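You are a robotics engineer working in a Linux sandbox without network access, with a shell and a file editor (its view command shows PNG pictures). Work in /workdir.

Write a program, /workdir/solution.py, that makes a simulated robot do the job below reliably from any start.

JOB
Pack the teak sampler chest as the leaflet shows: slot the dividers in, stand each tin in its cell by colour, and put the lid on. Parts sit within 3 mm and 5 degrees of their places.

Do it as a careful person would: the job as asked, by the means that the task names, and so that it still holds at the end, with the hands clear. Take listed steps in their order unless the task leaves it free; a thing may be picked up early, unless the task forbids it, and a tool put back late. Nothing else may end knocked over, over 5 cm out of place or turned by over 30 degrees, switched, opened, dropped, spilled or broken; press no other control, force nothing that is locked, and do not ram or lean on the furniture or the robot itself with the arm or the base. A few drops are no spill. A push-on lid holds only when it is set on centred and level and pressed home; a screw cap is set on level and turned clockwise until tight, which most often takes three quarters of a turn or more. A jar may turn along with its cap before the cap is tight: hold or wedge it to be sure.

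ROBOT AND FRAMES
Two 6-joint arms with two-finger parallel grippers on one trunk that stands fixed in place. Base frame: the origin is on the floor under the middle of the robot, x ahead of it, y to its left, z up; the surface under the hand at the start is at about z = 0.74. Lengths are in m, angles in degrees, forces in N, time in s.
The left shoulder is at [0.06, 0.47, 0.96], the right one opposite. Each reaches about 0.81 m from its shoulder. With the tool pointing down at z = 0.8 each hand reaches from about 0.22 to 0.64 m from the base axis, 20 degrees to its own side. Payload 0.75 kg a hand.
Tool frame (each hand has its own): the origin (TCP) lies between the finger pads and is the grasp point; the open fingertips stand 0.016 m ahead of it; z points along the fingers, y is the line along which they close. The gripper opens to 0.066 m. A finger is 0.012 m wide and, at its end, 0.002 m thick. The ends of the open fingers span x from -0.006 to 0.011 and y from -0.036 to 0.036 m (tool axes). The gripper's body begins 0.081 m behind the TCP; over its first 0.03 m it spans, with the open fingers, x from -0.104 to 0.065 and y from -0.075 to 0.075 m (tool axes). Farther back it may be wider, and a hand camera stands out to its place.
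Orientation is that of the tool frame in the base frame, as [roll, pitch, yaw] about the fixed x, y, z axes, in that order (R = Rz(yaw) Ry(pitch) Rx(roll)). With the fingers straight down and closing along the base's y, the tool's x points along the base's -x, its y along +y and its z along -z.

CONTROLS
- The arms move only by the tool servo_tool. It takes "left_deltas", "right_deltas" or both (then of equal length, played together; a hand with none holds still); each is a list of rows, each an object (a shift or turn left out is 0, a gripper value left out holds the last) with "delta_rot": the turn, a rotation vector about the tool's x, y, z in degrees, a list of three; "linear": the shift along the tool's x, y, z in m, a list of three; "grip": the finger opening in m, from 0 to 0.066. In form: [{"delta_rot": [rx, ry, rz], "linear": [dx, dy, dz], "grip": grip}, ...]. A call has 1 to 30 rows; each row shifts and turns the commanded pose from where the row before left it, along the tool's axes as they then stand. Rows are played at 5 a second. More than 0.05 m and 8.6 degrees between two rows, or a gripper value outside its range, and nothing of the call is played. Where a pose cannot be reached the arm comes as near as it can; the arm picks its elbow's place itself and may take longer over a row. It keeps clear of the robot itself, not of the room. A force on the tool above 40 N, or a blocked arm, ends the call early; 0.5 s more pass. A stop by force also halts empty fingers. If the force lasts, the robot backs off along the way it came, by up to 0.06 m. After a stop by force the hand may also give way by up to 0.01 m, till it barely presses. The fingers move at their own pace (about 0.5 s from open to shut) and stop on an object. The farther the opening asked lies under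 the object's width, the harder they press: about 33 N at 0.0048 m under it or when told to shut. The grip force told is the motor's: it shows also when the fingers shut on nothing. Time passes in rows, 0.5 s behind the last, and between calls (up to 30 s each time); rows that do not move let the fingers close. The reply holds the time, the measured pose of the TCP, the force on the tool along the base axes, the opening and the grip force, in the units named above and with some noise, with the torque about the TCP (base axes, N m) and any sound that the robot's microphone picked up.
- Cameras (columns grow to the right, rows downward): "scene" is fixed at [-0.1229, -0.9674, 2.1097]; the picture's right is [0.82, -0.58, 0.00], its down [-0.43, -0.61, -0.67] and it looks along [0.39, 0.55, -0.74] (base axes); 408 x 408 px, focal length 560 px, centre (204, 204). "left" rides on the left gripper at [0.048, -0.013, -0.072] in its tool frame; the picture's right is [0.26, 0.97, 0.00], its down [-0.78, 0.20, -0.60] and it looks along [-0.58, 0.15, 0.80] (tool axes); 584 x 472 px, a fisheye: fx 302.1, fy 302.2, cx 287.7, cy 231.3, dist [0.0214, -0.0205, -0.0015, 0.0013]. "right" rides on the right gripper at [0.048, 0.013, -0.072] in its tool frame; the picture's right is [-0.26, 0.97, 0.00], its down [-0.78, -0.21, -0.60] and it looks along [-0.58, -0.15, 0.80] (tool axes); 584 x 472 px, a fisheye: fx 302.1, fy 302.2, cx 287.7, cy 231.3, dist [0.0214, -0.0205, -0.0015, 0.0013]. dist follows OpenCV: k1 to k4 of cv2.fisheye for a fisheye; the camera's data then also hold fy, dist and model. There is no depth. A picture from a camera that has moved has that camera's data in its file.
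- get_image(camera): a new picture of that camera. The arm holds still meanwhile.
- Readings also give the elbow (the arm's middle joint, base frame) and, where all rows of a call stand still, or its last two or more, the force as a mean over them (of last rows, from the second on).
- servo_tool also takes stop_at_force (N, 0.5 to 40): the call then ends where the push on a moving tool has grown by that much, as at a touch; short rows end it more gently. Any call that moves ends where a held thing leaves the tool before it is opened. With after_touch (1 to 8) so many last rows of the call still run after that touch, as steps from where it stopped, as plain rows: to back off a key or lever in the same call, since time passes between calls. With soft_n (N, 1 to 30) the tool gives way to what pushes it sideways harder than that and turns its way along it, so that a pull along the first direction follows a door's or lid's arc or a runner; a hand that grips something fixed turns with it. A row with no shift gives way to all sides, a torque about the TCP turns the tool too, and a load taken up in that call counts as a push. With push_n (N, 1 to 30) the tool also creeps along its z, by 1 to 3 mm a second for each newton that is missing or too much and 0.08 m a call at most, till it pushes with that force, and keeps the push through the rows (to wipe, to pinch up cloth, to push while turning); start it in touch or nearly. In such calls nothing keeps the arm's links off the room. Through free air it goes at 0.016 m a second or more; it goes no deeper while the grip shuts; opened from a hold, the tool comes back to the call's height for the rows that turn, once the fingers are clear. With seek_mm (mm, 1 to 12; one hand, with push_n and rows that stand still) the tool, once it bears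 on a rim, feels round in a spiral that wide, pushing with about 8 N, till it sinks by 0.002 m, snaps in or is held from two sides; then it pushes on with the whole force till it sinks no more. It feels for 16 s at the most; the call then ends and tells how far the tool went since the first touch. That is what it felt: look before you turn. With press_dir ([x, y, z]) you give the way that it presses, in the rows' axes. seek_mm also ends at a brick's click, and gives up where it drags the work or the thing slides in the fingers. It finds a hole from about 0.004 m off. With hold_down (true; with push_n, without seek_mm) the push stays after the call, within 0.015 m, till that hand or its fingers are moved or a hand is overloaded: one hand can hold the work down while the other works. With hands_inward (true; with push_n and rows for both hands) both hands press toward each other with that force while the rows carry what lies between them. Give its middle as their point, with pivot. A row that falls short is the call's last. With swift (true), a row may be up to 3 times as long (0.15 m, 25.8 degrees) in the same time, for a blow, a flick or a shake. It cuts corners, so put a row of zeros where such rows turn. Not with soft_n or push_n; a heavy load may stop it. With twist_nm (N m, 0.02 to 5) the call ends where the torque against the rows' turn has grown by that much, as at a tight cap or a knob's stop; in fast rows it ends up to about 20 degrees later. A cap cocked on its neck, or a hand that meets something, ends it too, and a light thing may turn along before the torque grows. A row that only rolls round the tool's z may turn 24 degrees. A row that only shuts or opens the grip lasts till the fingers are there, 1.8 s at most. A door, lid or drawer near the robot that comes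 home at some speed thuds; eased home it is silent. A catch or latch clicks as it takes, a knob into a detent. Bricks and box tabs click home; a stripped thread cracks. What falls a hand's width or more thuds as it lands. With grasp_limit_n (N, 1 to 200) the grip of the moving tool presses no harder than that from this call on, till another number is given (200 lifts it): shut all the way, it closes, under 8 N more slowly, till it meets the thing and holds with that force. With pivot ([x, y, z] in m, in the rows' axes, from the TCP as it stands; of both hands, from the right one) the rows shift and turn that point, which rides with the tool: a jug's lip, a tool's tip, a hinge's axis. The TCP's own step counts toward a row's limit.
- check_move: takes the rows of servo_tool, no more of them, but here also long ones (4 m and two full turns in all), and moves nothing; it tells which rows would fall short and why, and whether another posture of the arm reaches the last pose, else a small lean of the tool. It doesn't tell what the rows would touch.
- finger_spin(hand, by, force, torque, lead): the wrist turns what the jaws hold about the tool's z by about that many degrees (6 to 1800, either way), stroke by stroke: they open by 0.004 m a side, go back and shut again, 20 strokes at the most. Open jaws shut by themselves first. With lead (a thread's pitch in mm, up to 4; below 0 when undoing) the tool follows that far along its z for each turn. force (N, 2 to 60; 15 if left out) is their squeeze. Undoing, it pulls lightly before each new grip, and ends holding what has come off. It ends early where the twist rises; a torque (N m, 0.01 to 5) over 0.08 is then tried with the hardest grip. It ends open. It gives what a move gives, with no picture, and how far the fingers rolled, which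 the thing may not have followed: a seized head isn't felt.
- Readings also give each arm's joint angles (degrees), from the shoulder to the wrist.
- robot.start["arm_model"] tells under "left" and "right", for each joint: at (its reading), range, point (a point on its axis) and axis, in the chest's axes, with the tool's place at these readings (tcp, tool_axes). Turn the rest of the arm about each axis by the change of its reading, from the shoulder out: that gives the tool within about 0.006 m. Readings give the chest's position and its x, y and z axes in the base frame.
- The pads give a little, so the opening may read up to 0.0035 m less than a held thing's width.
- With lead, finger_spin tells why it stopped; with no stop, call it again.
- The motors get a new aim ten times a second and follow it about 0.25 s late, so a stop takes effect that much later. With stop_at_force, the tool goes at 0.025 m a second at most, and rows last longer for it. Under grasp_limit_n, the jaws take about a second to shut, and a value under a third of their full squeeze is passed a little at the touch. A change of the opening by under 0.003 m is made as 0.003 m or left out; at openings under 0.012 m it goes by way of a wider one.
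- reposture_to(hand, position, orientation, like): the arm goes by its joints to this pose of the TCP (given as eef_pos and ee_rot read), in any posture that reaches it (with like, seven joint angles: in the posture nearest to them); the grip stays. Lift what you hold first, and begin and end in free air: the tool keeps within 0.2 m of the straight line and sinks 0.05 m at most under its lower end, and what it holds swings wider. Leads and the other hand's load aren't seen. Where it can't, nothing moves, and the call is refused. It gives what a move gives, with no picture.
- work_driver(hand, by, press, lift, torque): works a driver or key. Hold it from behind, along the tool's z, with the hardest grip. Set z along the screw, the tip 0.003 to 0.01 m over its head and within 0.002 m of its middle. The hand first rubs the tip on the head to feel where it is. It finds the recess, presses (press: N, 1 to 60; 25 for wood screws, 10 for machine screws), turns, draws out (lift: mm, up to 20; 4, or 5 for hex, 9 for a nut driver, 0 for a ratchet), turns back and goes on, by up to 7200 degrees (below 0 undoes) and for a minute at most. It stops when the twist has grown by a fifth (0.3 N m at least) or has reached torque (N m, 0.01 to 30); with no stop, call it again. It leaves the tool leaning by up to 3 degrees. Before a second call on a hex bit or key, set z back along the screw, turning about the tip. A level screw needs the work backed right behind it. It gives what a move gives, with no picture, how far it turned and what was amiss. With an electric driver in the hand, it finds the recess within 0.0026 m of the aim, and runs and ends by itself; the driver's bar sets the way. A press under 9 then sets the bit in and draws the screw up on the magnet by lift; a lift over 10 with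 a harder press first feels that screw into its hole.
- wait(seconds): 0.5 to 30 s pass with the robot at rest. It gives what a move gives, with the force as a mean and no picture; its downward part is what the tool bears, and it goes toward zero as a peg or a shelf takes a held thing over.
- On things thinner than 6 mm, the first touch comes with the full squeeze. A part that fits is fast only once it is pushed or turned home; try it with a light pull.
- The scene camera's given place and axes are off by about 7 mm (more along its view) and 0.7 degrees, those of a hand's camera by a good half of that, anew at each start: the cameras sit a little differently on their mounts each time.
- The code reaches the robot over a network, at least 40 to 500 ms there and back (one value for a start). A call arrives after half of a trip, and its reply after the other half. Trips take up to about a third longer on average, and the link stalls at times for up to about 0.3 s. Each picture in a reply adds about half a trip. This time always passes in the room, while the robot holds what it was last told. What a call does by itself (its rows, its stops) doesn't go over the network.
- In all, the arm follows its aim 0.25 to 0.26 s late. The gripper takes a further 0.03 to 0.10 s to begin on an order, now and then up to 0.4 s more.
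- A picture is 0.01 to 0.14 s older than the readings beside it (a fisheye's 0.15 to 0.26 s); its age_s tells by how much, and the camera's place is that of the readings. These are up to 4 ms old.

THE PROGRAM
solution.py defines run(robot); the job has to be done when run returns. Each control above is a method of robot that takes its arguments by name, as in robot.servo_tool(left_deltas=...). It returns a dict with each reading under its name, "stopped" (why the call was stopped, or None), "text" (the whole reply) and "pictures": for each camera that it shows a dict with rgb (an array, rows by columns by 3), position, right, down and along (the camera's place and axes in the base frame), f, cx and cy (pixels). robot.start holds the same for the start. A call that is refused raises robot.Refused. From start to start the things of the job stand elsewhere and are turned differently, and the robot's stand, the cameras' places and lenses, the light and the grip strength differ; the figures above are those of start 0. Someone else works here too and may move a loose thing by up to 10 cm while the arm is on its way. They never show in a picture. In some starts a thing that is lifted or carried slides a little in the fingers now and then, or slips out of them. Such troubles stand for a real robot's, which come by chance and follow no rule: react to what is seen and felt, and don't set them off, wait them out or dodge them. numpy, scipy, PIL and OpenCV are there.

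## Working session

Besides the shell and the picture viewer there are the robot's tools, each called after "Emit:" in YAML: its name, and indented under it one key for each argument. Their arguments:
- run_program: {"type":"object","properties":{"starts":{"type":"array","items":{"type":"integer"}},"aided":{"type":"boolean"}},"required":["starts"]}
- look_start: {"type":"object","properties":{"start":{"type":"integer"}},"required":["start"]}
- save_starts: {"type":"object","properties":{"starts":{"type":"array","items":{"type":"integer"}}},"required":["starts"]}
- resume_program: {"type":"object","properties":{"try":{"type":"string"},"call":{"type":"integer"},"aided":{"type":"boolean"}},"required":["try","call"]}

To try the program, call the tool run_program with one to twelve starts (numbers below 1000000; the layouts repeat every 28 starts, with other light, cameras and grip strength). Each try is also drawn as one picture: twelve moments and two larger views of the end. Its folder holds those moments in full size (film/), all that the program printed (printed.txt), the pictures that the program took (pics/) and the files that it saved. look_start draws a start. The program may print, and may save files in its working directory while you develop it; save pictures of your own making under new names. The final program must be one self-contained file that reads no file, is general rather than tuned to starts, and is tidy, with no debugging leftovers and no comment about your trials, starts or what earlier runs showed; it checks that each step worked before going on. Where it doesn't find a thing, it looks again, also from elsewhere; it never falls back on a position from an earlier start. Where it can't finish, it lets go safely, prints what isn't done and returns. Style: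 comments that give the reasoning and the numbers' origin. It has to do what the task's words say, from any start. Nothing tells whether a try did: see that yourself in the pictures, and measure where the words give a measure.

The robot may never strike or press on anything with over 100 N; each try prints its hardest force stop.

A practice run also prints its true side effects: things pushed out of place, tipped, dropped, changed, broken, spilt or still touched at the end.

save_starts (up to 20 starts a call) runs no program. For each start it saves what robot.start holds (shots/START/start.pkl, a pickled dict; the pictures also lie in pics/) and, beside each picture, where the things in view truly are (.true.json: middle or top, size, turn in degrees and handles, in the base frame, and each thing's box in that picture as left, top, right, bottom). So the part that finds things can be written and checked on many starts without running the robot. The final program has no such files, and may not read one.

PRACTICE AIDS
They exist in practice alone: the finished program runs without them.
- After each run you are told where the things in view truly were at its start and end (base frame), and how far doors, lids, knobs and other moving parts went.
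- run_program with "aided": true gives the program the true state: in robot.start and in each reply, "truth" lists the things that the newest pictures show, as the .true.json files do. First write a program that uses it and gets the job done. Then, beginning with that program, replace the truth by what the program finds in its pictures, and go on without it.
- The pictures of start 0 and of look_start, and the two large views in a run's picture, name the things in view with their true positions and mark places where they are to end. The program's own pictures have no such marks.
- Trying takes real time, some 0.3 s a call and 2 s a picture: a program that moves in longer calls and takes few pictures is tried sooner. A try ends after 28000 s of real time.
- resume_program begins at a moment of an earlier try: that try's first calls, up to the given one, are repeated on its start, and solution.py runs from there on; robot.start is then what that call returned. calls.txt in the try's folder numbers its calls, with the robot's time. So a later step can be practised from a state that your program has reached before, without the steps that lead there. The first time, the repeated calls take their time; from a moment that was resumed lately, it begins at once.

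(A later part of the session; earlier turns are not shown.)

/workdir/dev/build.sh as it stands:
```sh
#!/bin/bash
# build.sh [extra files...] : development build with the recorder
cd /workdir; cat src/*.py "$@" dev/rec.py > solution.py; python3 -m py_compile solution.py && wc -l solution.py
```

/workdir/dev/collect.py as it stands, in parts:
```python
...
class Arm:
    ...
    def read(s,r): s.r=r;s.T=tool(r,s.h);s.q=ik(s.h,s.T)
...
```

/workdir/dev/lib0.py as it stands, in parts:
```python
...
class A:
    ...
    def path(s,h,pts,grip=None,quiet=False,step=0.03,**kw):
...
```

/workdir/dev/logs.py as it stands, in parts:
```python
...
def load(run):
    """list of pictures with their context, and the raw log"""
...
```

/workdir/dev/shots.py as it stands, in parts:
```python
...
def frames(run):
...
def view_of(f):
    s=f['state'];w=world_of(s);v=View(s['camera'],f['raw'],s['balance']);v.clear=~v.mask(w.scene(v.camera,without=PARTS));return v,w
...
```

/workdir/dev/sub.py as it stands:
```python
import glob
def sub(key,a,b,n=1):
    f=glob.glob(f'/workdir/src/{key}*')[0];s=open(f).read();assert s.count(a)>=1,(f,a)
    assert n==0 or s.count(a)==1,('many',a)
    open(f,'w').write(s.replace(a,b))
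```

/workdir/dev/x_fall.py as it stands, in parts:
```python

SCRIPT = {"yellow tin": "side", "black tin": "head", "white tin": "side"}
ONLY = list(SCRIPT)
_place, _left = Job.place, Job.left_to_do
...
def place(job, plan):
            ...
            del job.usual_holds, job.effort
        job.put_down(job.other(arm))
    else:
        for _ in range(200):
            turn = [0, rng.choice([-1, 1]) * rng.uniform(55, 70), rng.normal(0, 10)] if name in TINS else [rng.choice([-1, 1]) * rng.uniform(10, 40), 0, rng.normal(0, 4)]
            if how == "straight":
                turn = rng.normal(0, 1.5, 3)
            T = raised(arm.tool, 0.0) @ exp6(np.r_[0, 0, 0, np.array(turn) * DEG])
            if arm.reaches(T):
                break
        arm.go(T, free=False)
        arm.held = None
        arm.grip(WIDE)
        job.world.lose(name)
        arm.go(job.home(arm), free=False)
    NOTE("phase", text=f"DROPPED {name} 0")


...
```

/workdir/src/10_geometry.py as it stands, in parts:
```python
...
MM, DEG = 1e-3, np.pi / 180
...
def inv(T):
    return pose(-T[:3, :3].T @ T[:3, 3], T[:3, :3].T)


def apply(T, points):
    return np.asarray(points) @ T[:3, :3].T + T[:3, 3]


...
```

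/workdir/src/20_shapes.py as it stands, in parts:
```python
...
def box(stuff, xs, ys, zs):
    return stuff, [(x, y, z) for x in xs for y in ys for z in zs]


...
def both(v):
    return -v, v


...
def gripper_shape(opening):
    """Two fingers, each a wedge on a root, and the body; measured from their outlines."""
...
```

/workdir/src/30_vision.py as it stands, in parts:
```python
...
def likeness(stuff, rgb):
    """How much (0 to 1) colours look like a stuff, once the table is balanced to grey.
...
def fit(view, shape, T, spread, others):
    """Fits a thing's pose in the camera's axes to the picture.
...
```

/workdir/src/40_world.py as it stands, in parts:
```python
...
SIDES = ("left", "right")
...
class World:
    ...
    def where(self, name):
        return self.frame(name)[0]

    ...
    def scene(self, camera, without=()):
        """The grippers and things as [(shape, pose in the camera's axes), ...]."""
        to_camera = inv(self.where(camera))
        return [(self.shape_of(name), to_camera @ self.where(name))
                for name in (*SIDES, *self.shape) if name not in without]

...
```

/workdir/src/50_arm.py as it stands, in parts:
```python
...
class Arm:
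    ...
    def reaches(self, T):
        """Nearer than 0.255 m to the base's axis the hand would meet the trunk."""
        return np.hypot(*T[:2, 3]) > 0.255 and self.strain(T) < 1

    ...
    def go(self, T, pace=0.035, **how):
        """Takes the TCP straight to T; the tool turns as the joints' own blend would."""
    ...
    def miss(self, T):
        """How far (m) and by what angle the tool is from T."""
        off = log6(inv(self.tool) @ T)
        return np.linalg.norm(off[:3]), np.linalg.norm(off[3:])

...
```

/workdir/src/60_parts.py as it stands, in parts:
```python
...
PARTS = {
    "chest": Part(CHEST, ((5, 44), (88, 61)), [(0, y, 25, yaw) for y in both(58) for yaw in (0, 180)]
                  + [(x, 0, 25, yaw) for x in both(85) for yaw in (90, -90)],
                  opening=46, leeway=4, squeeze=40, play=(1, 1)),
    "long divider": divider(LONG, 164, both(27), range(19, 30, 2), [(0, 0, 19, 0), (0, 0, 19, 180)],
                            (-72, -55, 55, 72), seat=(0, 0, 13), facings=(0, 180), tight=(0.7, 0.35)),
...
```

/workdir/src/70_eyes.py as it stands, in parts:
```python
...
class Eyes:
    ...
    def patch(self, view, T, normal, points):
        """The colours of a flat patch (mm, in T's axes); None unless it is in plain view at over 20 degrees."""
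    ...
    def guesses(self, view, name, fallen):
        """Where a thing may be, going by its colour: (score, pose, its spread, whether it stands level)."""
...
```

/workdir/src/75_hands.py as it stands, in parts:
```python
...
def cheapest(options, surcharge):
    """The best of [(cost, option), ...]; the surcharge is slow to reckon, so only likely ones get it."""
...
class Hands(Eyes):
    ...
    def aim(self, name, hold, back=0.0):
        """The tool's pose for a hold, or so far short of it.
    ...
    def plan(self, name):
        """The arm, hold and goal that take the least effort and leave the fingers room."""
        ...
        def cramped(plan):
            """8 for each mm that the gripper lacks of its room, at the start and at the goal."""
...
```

```bash
cd /workdir/dev && python3 story.py '018_*' w | cut -c1-170
```

```text
== 018_start0
6 search chest
8     spotted chest [ 0.557 -0.02   0.74 ] True 0 0.78
8     spotted long divider [0.6   0.194 0.743] True 0 0.82
8     spotted first short divider [0.599 0.234 0.744] True 0 0.75
8     spotted second short divider [0.601 0.154 0.744] True 0 0.81
8 pick chest right lean 20 
16   gripped 11.6 of 11.7 miss 1.8 0.3
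25   final [] 
29 front -0.15 0.53 -1.0
29 search yellow tin
33     spotted lid [0.59  0.327 0.744] True 0 0.87
35     spotted yellow tin [ 0.589 -0.318  0.743] True 0 0.85
35     spotted black tin [ 0.517 -0.404  0.743] True 0 0.89
35     spotted red tin [ 0.581 -0.241  0.744] True 0 0.95
35     spotted blue tin [ 0.509 -0.326  0.744] True 0 0.99
35     spotted white tin [ 0.596 -0.396  0.744] True 0 0.59
35     spotted green tin [ 0.502 -0.248  0.744] True 0 0.98
35 pick yellow tin right lean 0 
40     see green tin (0.4, 26)
43   gripped 44.2 of 45.1 miss 0.9 0.3
45 STOPPED ['right hand out of reach, approached as far as the arm can: row 8 (row 8: joint 5 at its end (1 is at the shoulder); short by 0.008 m and 5.0 degrees)', "righ
46 SETBACK the right arm was stopped
48 carry yellow tin
55   dipped to 35.6: 30.5 [-2.4  0.9 30.1]
62   dipped to 0.0: -0.2 [-0.8  0.3 -0.3]
66   final [] yel[-0.5  0.3  0.2]
66 pick black tin right lean 0 
75   gripped 44.0 of 45.1 miss 0.2 0.3
76 hand over black tin strain 0.91 [ 33.  38.  95. 114.  70. -68.] [ -32.   32.   99. -114.   63.   50.]
85   gripped 42.8 of 43.1 miss 1.1 0.7
88 put down black tin
93 DROPPED black tin 0
93 search black tin
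95     spotted black tin [0.314 0.232 0.799] True 180 0.92
97 pick black tin left lean 0 fallen
101     see white tin (0.12, 23)
104   gripped 42.8 of 42.9 miss 1.1 0.3
105 hand over black tin strain 0.91 [ -32.   31.  100. -113.   62.   94.] [ 34.  38.  96. 114.  71. 111.]
117   gripped 44.0 of 45.1 miss 2.3 1.8
121 carry black tin
128   dipped to 35.6: 29.1 [-0.8 -0.3 29. ]
133   dipped to 0.0: -0.5 [-0.3 -1.  -0.9]
137   final [] bla[-2.6 -0.4 -0.2]
137 pick black tin right lean 0 
144   gripped 44.2 of 45.0 miss 0.2 0.2
151   dipped to 0.0: -1.4 [-0.1 -0.9 -1.5]
155   final [] bla[-0.3  0.8 -0. ]
155 pick white tin right lean 0 
159     see white tin (0.09, 77)
159     spotted white tin [ 0.567 -0.318  0.743] True 1 0.87
159 SETBACK the white tin or a neighbour has been moved
159 pick white tin right lean 0 
167   gripped 44.1 of 45.1 miss 0.8 0.3
169 STOPPED ['right hand out of reach, approached as far as the arm can: row 8 (row 8: joint 5 at its end (1 is at the shoulder); short by 0.01 m and 7.0 degrees)', "righ
170 SETBACK the right arm was stopped
171 carry white tin
178   dipped to 35.6: 30.7 [-2.3  1.3 30.2]
183   dipped to 0.0: -0.4 [-0.8  0.4 -0.4]
187   final [] whi[-1.2  0.8  0.3]
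== 018_start2
6 search chest
8     spotted chest [0.574 0.015 0.74 ] True 0 0.68
8     spotted long divider [0.552 0.271 0.744] True 0 0.86
8     spotted first short divider [0.553 0.23  0.744] True 0 0.78
8     spotted second short divider [0.549 0.311 0.744] True 0 0.83
8     spotted red tin [ 0.596 -0.176  0.743] True 0 0.97
8 pick chest left lean 28 
15   gripped 11.8 of 11.7 miss 1.1 0.4
24   final [] 
29 front -0.14 0.51 -1.0
29 search yellow tin
34     spotted yellow tin [ 0.579 -0.262  0.744] True 0 0.93
34     spotted black tin [ 0.49  -0.33   0.744] True 0 0.99
34     spotted blue tin [ 0.499 -0.252  0.744] True 0 0.99
34     spotted white tin [ 0.57  -0.339  0.744] True 0 0.90
34     spotted green tin [ 0.509 -0.174  0.744] True 0 0.98
34 pick yellow tin right lean 0 
42   gripped 43.8 of 45.1 miss 1.1 0.6
46 DROPPED yellow tin 0
46 search yellow tin
48     spotted yellow tin [ 0.546 -0.264  0.763] False 92 0.73
50 pick yellow tin right lean 24 fallen
55     wider green tin 0.34 0.56 [ 0.3  0.4  0.1  0.3  0.1 -1.3]
57 SETBACK the yellow tin or a neighbour has been moved
57 search yellow tin
60     spotted yellow tin [ 0.546 -0.265  0.763] False 91 0.86
62 pick yellow tin right lean 24 fallen
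67     wider green tin 0.49 0.68 [ 0.3  0.8 -0.4  0.1  0.3 -0.6]
69     see yellow tin (0.0, 16)
69 SETBACK the yellow tin or a neighbour has been moved
69 search yellow tin
72     spotted yellow tin [ 0.546 -0.264  0.763] False 92 0.82
74 pick yellow tin right lean 0 fallen
79     see green tin (0.28, 38)
82   gripped 42.7 of 43.1 miss 1.8 0.4
83 hand over yellow tin strain 0.64 [38. 36. 68. 48. 61. 36.] [-69.  29.  87.  74.  55. 105.]
100   gripped 44.2 of 45.1 miss 2.8 0.3
104 carry yellow tin
113   dipped to 35.6: 27.6 [ 3.7  1.2 27.2]
118   dipped to 0.0: -0.8 [-0.2 -0.1 -0.9]
122   final [] yel[0.2 0.1 0.1]
122 pick black tin right lean 0 
127     see blue tin (0.39, 52)
134   gripped 44.3 of 45.1 miss 1.0 0.5
135 hand over black tin strain 0.92 [ 36.  31. 102. 112.  59. -55.] [ -31.   39.   92. -115.   71.   37.]
144   gripped 43.1 of 43.1 miss 1.7 0.9
147 put down black tin
152 DROPPED black tin 0
152 search black tin
154     spotted black tin [0.313 0.232 0.799] True 180 0.92
156 pick black tin left lean 0 fallen
163   gripped 43.1 of 42.9 miss 0.7 0.4
164 hand over black tin strain 0.91 [ -32.   34.   96. -112.   62.   16.] [ 35.  37.  99. 114.  70.   5.]
175   gripped 44.3 of 45.1 miss 2.5 0.3
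179 carry black tin
186   dipped to 35.6: 31.6 [-2.6  0.7 31.3]
193   dipped to 0.0: -0.6 [-1.8  0.1 -0.7]
198   dipped to 0.0: -0.5 [ 0.4 -0.7 -0.6]
202   final [] bla[ 0.7 -0.5 -0.2]
202 pick white tin right lean 0 
209   gripped 43.8 of 45.1 miss 1.2 0.3
215 DROPPED white tin 0
215 search white tin
217     spotted white tin [ 0.543 -0.351  0.77 ] False 87 0.75
219 pick white tin right lean 0 fallen
223     see blue tin (0.25, 50)
226   gripped 43.0 of 43.1 miss 2.0 2.1
227 hand over white tin strain 0.64 [37. 37. 67. 51. 64. 33.] [-69.  29.  87.  74.  55. 105.]
244   gripped 44.4 of 45.1 miss 2.6 0.3
248 carry white tin
255   dipped to 35.6: 27.3 [ 2.6  2.3 26.6]
260   dipped to 0.0: -0.1 [ 0.1  0.2 -0.3]
264   final [] whi[0.6 0.5 0.1]
```

```bash
cd /workdir/dev && python3 shots.py 018_start2 "[48,50,53,55,57,65,67,69,77,79,81,88,90,92,95,97,99]" 5 0.62; python3 - <<'E'
import pickle,numpy as np
log=pickle.load(open('/workdir/runs/018_start0/log.pkl','rb'));c=0
for n,kw,r in log[1:]:
    if n!='note':
        c+=1
        if c in (44,45,46): print(c,n,r['right_joint angles'],r['stopped'],r['text'][:300] if c==45 else '')
E
python3 story.py 018_start2 hs 50 104 | cut -c1-120 | grep -v "see [bgrwlfsc]"
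```

```text
44 servo_tool [17.2, 46.1, 0.0, 52.4, -0.8, 80.5, -0.4] None 
45 servo_tool [17.4, 64.6, 0.0, 25.0, -1.2, 123.7, -2.2] None time: 77.3
left_eef_pos: [0.2611, 0.337, 0.9453]
left_ee_rot: [-179.6, -2.1, -179.4]
left_contact_force: [2.7, -2.3, -1.4]
left_ft_torque: [-0.05, -0.09, -0.02]
left_grip_width: 0.0659
left_grasp_force: 0.0
left_joint angles: [32.3, -16.6, 0.0, 130.1, 1.7, 68.1, 32.2]
left_elbow: [0.036, 0.4849, 1.2
46 reposture_to [17.4, 64.4, 0.0, 24.7, -1.2, 123.4, -2.2] None 
== 018_start2
50     see yellow tin (0.76, 56)
50 pick yellow tin right lean 24 fallen
53     see yellow tin (0.74, 131)
53   hover 45 [13.9  4.2 31.9  1.1 -1.6  0.1]
55     wider green tin 0.34 0.56 [ 0.3  0.4  0.1  0.3  0.1 -1.3]
55     see yellow tin (0.64, 127)
55   hover 45 [-1.5 -0.7 -0.5 -0.4 -0.6 -0.3]
57     see yellow tin None
57 SETBACK the yellow tin or a neighbour has been moved
57 search yellow tin
60     spotted yellow tin [ 0.546 -0.265  0.763] False 91 0.86
62     see yellow tin (0.81, 43)
62 pick yellow tin right lean 24 fallen
65     see yellow tin (0.74, 131)
65   hover 45 [14.7  4.7 31.9  2.6 -1.8 -1.6]
67     wider green tin 0.49 0.68 [ 0.3  0.8 -0.4  0.1  0.3 -0.6]
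67     see yellow tin (0.71, 123)
67   hover 45 [ 0.8  0.6  0.2 -1.4 -0.   0.1]
69     see yellow tin (0.0, 16)
69 SETBACK the yellow tin or a neighbour has been moved
69 search yellow tin
72     spotted yellow tin [ 0.546 -0.264  0.763] False 92 0.82
74     see yellow tin (0.89, 29)
74 pick yellow tin right lean 0 fallen
77     see yellow tin (0.74, 126)
77   hover 46 [ 0.9  0.4 32.7 -0.8 -0.7 -1.1]
79     see yellow tin (0.68, 155)
79   hover 46 [ 0.1 -0.5 -3.7 -0.8 -0.4 -0.4]
81     see yellow tin (0.48, 215)
81   hover 0 [ 0.9  1.6 -0.1 -0.2 -0.2 -0.2]
82   gripped 42.7 of 43.1 miss 1.8 0.4
83 hand over yellow tin strain 0.64 [38. 36. 68. 48. 61. 36.] [-69.  29.  87.  74.  55. 105.]
88     see yellow tin (0.96, 51)
88   hover 29 [ 5.  -3.3 53.6 -0.6  0.4 -0.3]
90     see yellow tin (0.96, 66)
90   hover 29 [ 0.4  0.2  1.7  0.8  0.5 -0.1]
92     see yellow tin (0.94, 92)
92   hover 0 [ 1.  -1.4  2.6 -0.   0.5  0.2]
94     see yellow tin (0.93, 93)
94   hover 0 [ 2.2 -2.1  1.3  0.2  0.6  0.4]
96     see yellow tin (0.93, 94)
96   hover 0 [ 2.3 -2.4  0.8  0.2  0.2  0.6]
98     see yellow tin (0.94, 95)
98   hover 0 [ 2.1 -1.6  0.8  0.1  0.2 -0. ]
100   gripped 44.2 of 45.1 miss 2.8 0.3
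104     see yellow tin (0.95, 73)
104 carry yellow tin
```

View /workdir/out/t.png

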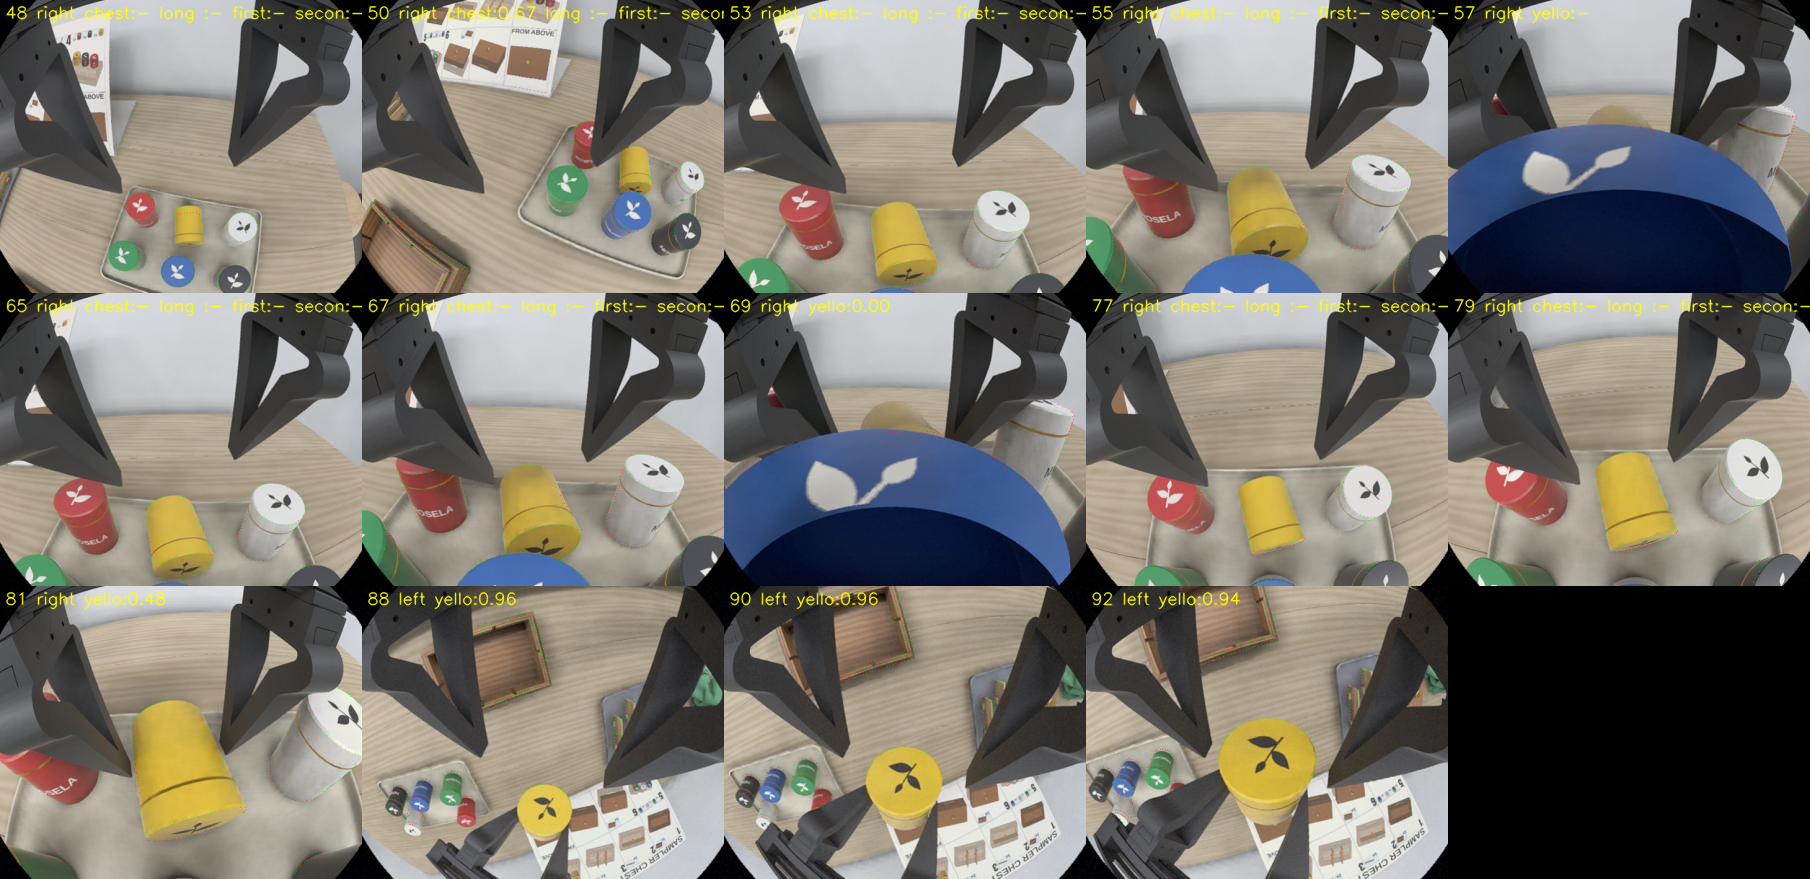

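```bash
cd /workdir/dev && python3 - <<'E'
from sub import sub
sub('20','''                 box(ROBOT, (-104, 65), both(75), (-150, -81)))
''','''                 box(ROBOT, (-104, 65), both(75), (-150, -81)))


def bulk(opening):
    """Points that outline a gripper with its camera, and the camera's view toward the pads."""
    camera = [*product((30, 50, 70), (-30, -10, 10, 30), (-81, -58)), *np.linspace((48, 0, -72), (20, 0, -30), 5)]
    return np.vstack([gripper_shape(opening).points[::5], np.array(camera) * MM])
''')
sub('75','''class Hands(Eyes):
''','''class Hands(Eyes):
    def __init__(self, robot):
        super().__init__(robot)
        self.misses = []            # the tool's poses at which a grip came to nothing

''')
sub('75','''        def cramped(plan):
            """8 for each mm that the gripper lacks of its room, at the start and at the goal."""
            points = gripper_shape(plan.hold.opening).points[::5]
            gap = world.gap(apply(self.aim(name, plan.hold), points), [giver.side] if giver else things)
            lack = max(0, (15 if giver else 8) - gap / MM)
            if not fallen:
                lack += max(0, 3 - world.gap(apply(base @ plan.goal @ plan.hold.pose, points), things) / MM)
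            return 8 * lack

        best = cheapest(options, cramped)
''','''        def surcharge(plan):
            """For each mm that the gripper lacks of its room at either end, and for repeating a miss."""
            points, start = bulk(plan.hold.opening), self.aim(name, plan.hold)
            gap = world.gap(apply(start, points), [giver.side] if giver else things)
            lack = max(0, (15 if giver else 8) - gap / MM)
            if not fallen:
                lack += max(0, 3 - world.gap(apply(base @ plan.goal @ plan.hold.pose, points), things) / MM)
            return 8 * lack + 40 * sum(abs(apply(start, points) - apply(miss, points)).max() < 0.02 for miss in self.misses)

        best = cheapest(options, surcharge)
''')
sub('75','''            if back > 0:
                arm.go(self.aim(name, hold), pace=0.012, free=free)
''','''            if back > 0:
                self.misses.append(self.aim(name, hold))
                arm.go(self.aim(name, hold), pace=0.012, free=free)
''')
sub('75','''        arm.held, arm.width, arm.plan = name''','''        self.misses.pop()
        arm.held, arm.width, arm.plan = name''')
E
python3 - <<'E'
s=open('x_fall.py').read()
s=s.replace('''SCRIPT = {"yellow tin": "side", "black tin": "head", "white tin": "side"}
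ONLY = list(SCRIPT)''','''SCRIPT = {"long divider": "side", "first short divider": "straight", "second short divider": "side"}
ONLY = list(SCRIPT)''')
s=s.replace('''            if arm.reaches(T):
                break
''','''            if arm.reaches(T):
                break
        else:
            T = arm.tool
''')
open('x_fall.py','w').write(s)
E
./build.sh dev/x_fall.py
```

```text
1784 solution.py
```

Emit:
run_program:
  starts: [1,3,16,19]
  aided: true

```text
start 1: the program ran to its end; ended at 524 s after 326 calls; force stops 0; side effects: none; picture: runs/019_start1/film.png
truly, at the start (base frame, m): teak chest middle [0.55, -0.03, 0.764], turned -89.0 degrees; long divider middle [0.541, 0.156, 0.76], turned -2.0 degrees; short divider middle [0.542, 0.196, 0.76], turned -2.0 degrees; short divider middle [0.539, 0.116, 0.76], turned -2.0 degrees; ginger tin middle [0.596, -0.288, 0.773], turned -55.0 degrees; smoked tin middle [0.518, -0.368, 0.773], turned -89.0 degrees; rosella tin middle [0.594, -0.21, 0.773], turned -72.0 degrees; oolong tin middle [0.516, -0.29, 0.773], turned -106.0 degrees; jasmine tin middle [0.598, -0.366, 0.773], turned -38.0 degrees; pandan tin middle [0.514, -0.212, 0.773], turned -123.0 degrees; teak lid middle [0.546, 0.297, 0.775], turned -2.0 degrees; tin tray middle [0.556, -0.289, 0.746], turned -89.0 degrees; woodwork tray middle [0.544, 0.231, 0.747], turned -92.0 degrees
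truly, at the end (base frame, m): teak chest middle [0.316, -0.004, 0.764], turned -93.0 degrees; long divider middle [0.316, -0.004, 0.768], turned 87.0 degrees; short divider middle [0.317, 0.023, 0.768], turned 177.0 degrees; short divider middle [0.315, -0.031, 0.768], turned 177.0 degrees; ginger tin middle [0.596, -0.288, 0.773], turned -55.0 degrees; smoked tin middle [0.518, -0.368, 0.773], turned -89.0 degrees; rosella tin middle [0.594, -0.21, 0.773], turned -72.0 degrees; oolong tin middle [0.516, -0.29, 0.773], turned -106.0 degrees; jasmine tin middle [0.598, -0.366, 0.773], turned -38.0 degrees; pandan tin middle [0.514, -0.212, 0.773], turned -123.0 degrees; teak lid middle [0.546, 0.302, 0.775], turned -3.0 degrees; green t-shirt middle [0.517, 0.503, 0.777], its own corners (two of the hem, then the upper outer ends) [[0.507, 0.419, 0.742], [0.489, 0.51, 0.742], [0.618, 0.519, 0.741], [0.442, 0.445, 0.741]], the middle of its top edge [0.586, 0.591, 0.747], 17% lying open; woodwork tray middle [0.543, 0.237, 0.747], turned -93.0 degrees; tin tray middle [0.556, -0.289, 0.746], turned -89.0 degrees
The chest is packed and closed.

start 3: the program ran to its end; ended at 1085 s after 734 calls; force stops 3, the hardest at 45 N; side effects: none; picture: runs/019_start3/film.png
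truly, at the start (base frame, m): teak chest middle [0.601, -0.076, 0.764], turned -92.0 degrees; long divider middle [0.564, 0.154, 0.76], turned 6.0 degrees; short divider middle [0.56, 0.194, 0.76], turned 6.0 degrees; short divider middle [0.568, 0.115, 0.76], turned 6.0 degrees; ginger tin middle [0.587, -0.32, 0.773], turned -56.0 degrees; smoked tin middle [0.507, -0.398, 0.773], turned -90.0 degrees; rosella tin middle [0.587, -0.242, 0.773], turned -73.0 degrees; oolong tin middle [0.507, -0.32, 0.773], turned -107.0 degrees; jasmine tin middle [0.587, -0.398, 0.773], turned -39.0 degrees; pandan tin middle [0.507, -0.242, 0.773], turned -124.0 degrees; teak lid middle [0.549, 0.295, 0.775], turned 6.0 degrees; tin tray middle [0.547, -0.32, 0.746], turned -90.0 degrees; woodwork tray middle [0.556, 0.229, 0.747], turned -84.0 degrees
truly, at the end (base frame, m): teak chest middle [0.315, -0.01, 0.764], turned -91.0 degrees; long divider middle [0.315, 0.183, 0.756], turned -90.0 degrees; short divider middle [0.314, -0.037, 0.768], turned -1.0 degrees; ginger tin middle [0.587, -0.32, 0.773], turned -56.0 degrees; smoked tin middle [0.507, -0.398, 0.773], turned -90.0 degrees; rosella tin middle [0.587, -0.242, 0.773], turned -73.0 degrees; oolong tin middle [0.507, -0.32, 0.773], turned -107.0 degrees; jasmine tin middle [0.587, -0.398, 0.773], turned -39.0 degrees; pandan tin middle [0.507, -0.242, 0.773], turned -124.0 degrees; teak lid middle [0.622, 0.232, 0.775], turned 12.0 degrees; tin tray middle [0.547, -0.32, 0.746], turned -90.0 degrees; green t-shirt middle [0.517, 0.502, 0.777], its own corners (two of the hem, then the upper outer ends) [[0.507, 0.419, 0.742], [0.489, 0.509, 0.742], [0.618, 0.519, 0.741], [0.442, 0.445, 0.741]], the middle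 of its top edge [0.586, 0.59, 0.747], 17% lying open; woodwork tray middle [0.62, 0.184, 0.747], turned -84.0 degrees
The chest is packed and closed.

start 16: the program ran to its end; ended at 586 s after 419 calls; force stops 10, the hardest at 50 N; side effects: none; picture: runs/019_start16/film.png
truly, at the start (base frame, m): teak chest middle [0.578, -0.056, 0.764], turned -74.0 degrees; long divider middle [0.54, 0.156, 0.76], turned -8.0 degrees; short divider middle [0.545, 0.195, 0.76], turned -8.0 degrees; short divider middle [0.535, 0.116, 0.76], turned -8.0 degrees; ginger tin middle [0.593, -0.319, 0.773], turned -49.0 degrees; smoked tin middle [0.523, -0.406, 0.773], turned -83.0 degrees; rosella tin middle [0.584, -0.241, 0.773], turned -66.0 degrees; oolong tin middle [0.514, -0.328, 0.773], turned -100.0 degrees; jasmine tin middle [0.603, -0.396, 0.773], turned -32.0 degrees; pandan tin middle [0.505, -0.251, 0.773], turned -117.0 degrees; teak lid middle [0.558, 0.296, 0.775], turned -8.0 degrees; tin tray middle [0.554, -0.323, 0.746], turned -83.0 degrees
truly, at the end (base frame, m): teak chest middle [0.314, -0.005, 0.764], turned -90.0 degrees; long divider middle [0.314, -0.005, 0.768], turned -89.0 degrees; short divider middle [0.747, 0.186, 0.746], turned -49.0 degrees; short divider middle [0.314, 0.022, 0.768], turned -180.0 degrees; ginger tin middle [0.593, -0.319, 0.773], turned -49.0 degrees; smoked tin middle [0.523, -0.406, 0.773], turned -83.0 degrees; rosella tin middle [0.584, -0.241, 0.773], turned -66.0 degrees; oolong tin middle [0.514, -0.328, 0.773], turned -100.0 degrees; jasmine tin middle [0.603, -0.396, 0.773], turned -32.0 degrees; pandan tin middle [0.505, -0.251, 0.773], turned -117.0 degrees; teak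 lid middle [0.817, 0.238, 0.775], turned -51.0 degrees; tin tray middle [0.554, -0.323, 0.746], turned -83.0 degrees; green t-shirt middle [0.517, 0.502, 0.777], its own corners (two of the hem, then the upper outer ends) [[0.507, 0.419, 0.742], [0.489, 0.509, 0.742], [0.618, 0.519, 0.741], [0.442, 0.445, 0.741]], the middle of its top edge [0.586, 0.59, 0.747], 17% lying open
Stopped, as the second short divider is out of reach. Not in place: second short divider.

start 19: the program ran to its end; ended at 77 s after 49 calls; force stops 0; side effects: none; picture: runs/019_start19/film.png
truly, at the start (base frame, m): teak chest middle [0.587, -0.032, 0.764], turned -84.0 degrees; long divider middle [0.577, 0.171, 0.76], turned 1.0 degrees; short divider middle [0.576, 0.211, 0.76], turned 1.0 degrees; short divider middle [0.578, 0.131, 0.76], turned 1.0 degrees; ginger tin middle [0.593, -0.277, 0.773], turned -47.0 degrees; smoked tin middle [0.527, -0.367, 0.773], turned -81.0 degrees; rosella tin middle [0.58, -0.2, 0.773], turned -64.0 degrees; oolong tin middle [0.514, -0.29, 0.773], turned -98.0 degrees; jasmine tin middle [0.606, -0.354, 0.773], turned -30.0 degrees; pandan tin middle [0.502, -0.213, 0.773], turned -115.0 degrees; teak lid middle [0.573, 0.312, 0.775], turned 1.0 degrees; woodwork tray middle [0.575, 0.246, 0.747], turned -89.0 degrees
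truly, at the end (base frame, m): teak chest middle [0.587, -0.032, 0.764], turned -84.0 degrees; long divider middle [0.577, 0.171, 0.76], turned 1.0 degrees; short divider middle [0.576, 0.211, 0.76], turned 1.0 degrees; short divider middle [0.578, 0.131, 0.76], turned 1.0 degrees; ginger tin middle [0.593, -0.277, 0.773], turned -47.0 degrees; smoked tin middle [0.527, -0.367, 0.773], turned -81.0 degrees; rosella tin middle [0.58, -0.2, 0.773], turned -64.0 degrees; oolong tin middle [0.514, -0.29, 0.773], turned -98.0 degrees; jasmine tin middle [0.606, -0.354, 0.773], turned -30.0 degrees; pandan tin middle [0.502, -0.213, 0.773], turned -115.0 degrees; teak lid middle [0.573, 0.312, 0.775], turned 1.0 degrees; tin tray middle [0.554, -0.283, 0.746], turned -81.0 degrees; green t-shirt middle [0.517, 0.552, 0.777], its own corners (two of the hem, then the upper outer ends) [[0.507, 0.469, 0.742], [0.489, 0.559, 0.742], [0.618, 0.569, 0.741], [0.442, 0.495, 0.741]], the middle of its top edge [0.586, 0.64, 0.747], 17% lying open; woodwork tray middle [0.575, 0.246, 0.747], turned -89.0 degrees
Stopped, as the chest is nowhere to be seen. Not in place: long divider, first short divider, second short divider.
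```

```bash
cd /workdir/dev && python3 story.py '019_start19' p 0 16 | cut -c1-150 | grep -v "spot .*tin\|divider"; python3 story.py '019_start19' p | grep "spot chest" | head -20;  python3 story.py '017_start19' p 0 10 | grep -v "tin\|divider"; python3 shots.py 019_start19 "[8,10,12]" 3 1.0
```

```text
== 019_start19
6 search chest
8     spot lid [ 0.95  0.59 -0.02  1.73] (0.47, 158)
8     spotted lid [ 0.615 -0.034  0.744] True 0 0.47
8     spot chest [ 0.86  0.61 -0.03  1.73] (0.49, 111)
10     spotted yellow tin [ 0.601 -0.295  0.744] True 0 0.89
10     spotted black tin [ 0.531 -0.384  0.744] True 0 0.91
10     spotted red tin [ 0.589 -0.218  0.743] True 0 0.92
10     spotted blue tin [ 0.52  -0.307  0.744] True 0 0.99
10     spotted green tin [ 0.51  -0.23   0.744] True 0 0.96
12     spot chest [0.75 0.59 0.3  0.  ] (0.59, 267)
14     spot chest [0.94 0.59 0.3  0.  ] (0.44, 124)
16     spot chest [ 0.86  0.6  -0.05  1.57] (0.68, 112)
8     spot chest [ 0.86  0.61 -0.03  1.73] (0.49, 111)
12     spot chest [0.75 0.59 0.3  0.  ] (0.59, 267)
14     spot chest [0.94 0.59 0.3  0.  ] (0.44, 124)
16     spot chest [ 0.86  0.6  -0.05  1.57] (0.68, 112)
18     spot chest [ 0.78  0.61 -0.04  1.88] (0.6, 66)
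24     spot chest [ 0.92  0.6  -0.05  1.73] (0.62, 117)
27     spot chest [0.72 0.59 0.31 0.  ] (0.6, 223)
27     spot chest [0.61 0.54 0.29 1.57] (0.3, 235)
29     spot chest [ 0.86  0.6  -0.05  1.73] (0.49, 118)
33     spot chest [0.68 0.59 0.3  0.  ] (0.62, 307)
33     spot chest [0.66 0.57 0.3  0.  ] (0.45, 311)
35     spot chest [0.89 0.59 0.3  0.  ] (0.41, 132)
37     spot chest [ 0.82  0.6  -0.04  1.57] (0.75, 132)
39     spot chest [ 0.76  0.6  -0.04  1.73] (0.77, 74)
45     spot chest [ 0.87  0.6  -0.04  1.57] (0.63, 159)
48     spot chest [0.67 0.59 0.31 0.  ] (0.61, 267)
48     spot chest [0.61 0.55 0.29 1.57] (0.2, 277)
== 017_start19
6 search chest
8     spot lid [ 0.86  0.59 -0.02  1.73] (0.47, 160)
8     spot chest [ 0.87  0.59 -0.02  1.73] (0.67, 213)
8     spotted chest [ 0.593 -0.031  0.74 ] 1.54
8 pick chest right
   SOUND 158.0 heard thud
```

View /workdir/out/t.png

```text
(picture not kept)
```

```bash
cd /workdir/dev && cat > lidchest.py <<'E'
import sys;sys.path.insert(0,'/workdir/dev')
from shots import *
rows=[]
for d in sorted(glob.glob('/workdir/runs/01[3-9]*')):
    run=d.split('/')[-1];F=frames(run);n=0
    for c,f in F.items():
        if 'state' not in f or c>60: continue
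        v,w=view_of(f)
        cam=w.where(v.camera)
        if cam[2,3]<0.97 or any(p in SIDES for k,p in w.parent.items() if k in PARTS): continue
        n+=1
        if n>4: break
        for k in ('lid','chest'): w.shape.pop(k,None)
        e=Eyes.__new__(Eyes);e.world=w;e.unsure=set()
        for name in ('lid','chest'):
            for score,T,doubt,level in e.guesses(v,name,False):
                s=fit(v,PARTS[name].shape,inv(cam)@T,doubt,w.scene(v.camera))
                if not s or s.share<.4: continue
                X=cam@s.pose;t=[k for k,t in f['truth'].items() if k in('teak lid','teak chest') and np.linalg.norm(X[:2,3]-t['centre'][:2])<.06]
                top=[(x,y,62) for x in range(-6,7,3) for y in range(-6,7,3)]
                col=e.patch(v,s.pose,(0,0,1),top)
                rows.append((name,t[0][5:] if t else '-',round(float(s.share),2),round(float(s.least),2),None if col is None else round(float(likeness(BRASS,col).mean()),2),run,c))
pickle.dump(rows,open('/tmp/lc.pkl','wb'))
for key in sorted({r[:2] for r in rows}):
    R=[r for r in rows if r[:2]==key];print(key,len(R))
    print('   ',' '.join(f"{r[2]}/{r[3]}/{r[4]}".replace('0.','.') for r in sorted(R,key=lambda r:r[3])[::max(1,len(R)//30)]))
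    k=[r[4] for r in R if r[4] is not None];print('    least',np.percentile([r[3] for r in R],[0,5,50,95,100]),'knob',np.percentile(k,[0,5,50,95,100]) if k else None,len(R)-len(k))
E
python3 lidchest.py
```

```text
('chest', 'chest') 49
    .76/.41/.0 .54/.42/.0 .54/.45/.0 .61/.47/.0 .59/.48/.0 .68/.52/.0 .69/.54/.0 .66/.54/.0 .74/.55/.0 .69/.55/.0 .67/.55/.0 .67/.56/.0 .67/.58/.0 .76/.61/.0 .78/.61/.0 .74/.61/.0 .76/.62/.0 .7/.62/.0 .8/.63/.0 .74/.63/.0 .76/.63/.0 .78/.63/.0 .72/.64/.0 .64/.64/.0 .81/.64/.0 .74/.64/.0 .67/.65/.0 .66/.66/.0 .67/.66/.0 .69/.67/.0 .8/.67/.0 .79/.67/.0 .75/.68/.0 .8/.68/.0 .8/.69/.0 .81/.69/.0 .74/.69/.0 .77/.7/.0 .71/.7/.0 .85/.7/.0 .81/.71/.0 .73/.72/.0 .75/.73/.0 .81/.73/.0 .87/.74/.0 .83/.74/.0 .81/.74/.0 .88/.75/.0 .92/.77/.0
    least [0.41 0.46 0.64 0.74 0.77] knob [0. 0. 0. 0. 0.] 0
('chest', 'lid') 32
    .48/.01/.66 .44/.01/.59 .49/.02/None .47/.02/None .61/.02/.97 .61/.02/.95 .51/.02/None .58/.03/1.0 .51/.03/None .59/.04/.96 .62/.04/.95 .62/.06/.88 .61/.06/.99 .67/.06/.96 .4/.06/.91 .5/.07/None .63/.07/1.0 .59/.07/.91 .53/.07/None .54/.08/None .6/.08/.99 .63/.08/.99 .52/.08/1.0 .66/.09/1.0 .58/.09/1.0 .54/.09/None .59/.1/.99 .52/.11/.53 .51/.11/None .59/.12/1.0 .64/.13/1.0 .51/.14/None
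    least [0.01 0.02 0.07 0.12 0.14] knob [0.53 0.59 0.98 1.   1.  ] 10
('lid', 'chest') 49
    .52/.0/.0 .79/.0/.0 .77/.0/.0 .52/.0/.0 .79/.0/.0 .52/.0/.0 .81/.0/.0 .56/.0/.0 .75/.0/.0 .64/.0/.0 .81/.0/.0 .72/.0/.0 .69/.0/.0 .86/.0/.0 .73/.0/.0 .59/.0/.0 .75/.0/.0 .4/.0/.0 .68/.0/.0 .51/.0/.0 .51/.0/.0 .79/.0/.0 .8/.0/.0 .76/.0/.0 .77/.0/.0 .72/.0/.0 .67/.0/.0 .67/.0/.0 .49/.0/.0 .85/.0/.0 .72/.0/.0 .77/.0/.0 .8/.0/.0 .61/.0/.0 .73/.0/.0 .76/.0/.0 .62/.0/.0 .79/.0/.0 .53/.0/.0 .8/.0/.0 .68/.0/.0 .74/.0/.0 .55/.0/.0 .79/.0/.0 .82/.0/.0 .51/.0/.0 .56/.0/.0 .83/.0/.0 .48/.52/.0
    least [0.   0.   0.   0.   0.52] knob [0. 0. 0. 0. 0.] 0
('lid', 'lid') 34
    .74/.35/None .78/.46/1.0 .69/.47/None .87/.5/.97 .72/.51/None .87/.54/.98 .72/.54/.57 .88/.58/.97 .89/.61/.98 .9/.63/.98 .87/.65/1.0 .92/.66/.97 .7/.66/1.0 .91/.67/.99 .93/.67/.96 .84/.68/1.0 .7/.69/1.0 .86/.7/1.0 .81/.71/1.0 .68/.71/.64 .78/.72/1.0 .82/.72/.99 .74/.73/1.0 .9/.73/.99 .88/.74/1.0 .87/.8/1.0 .82/.84/None .8/.84/None .83/.85/None .83/.87/None .85/.87/None .85/.89/None .87/.89/None .88/.91/None
    least [0.35 0.47 0.69 0.89 0.91] knob [0.57 0.67 0.99 1.   1.  ] 11
```

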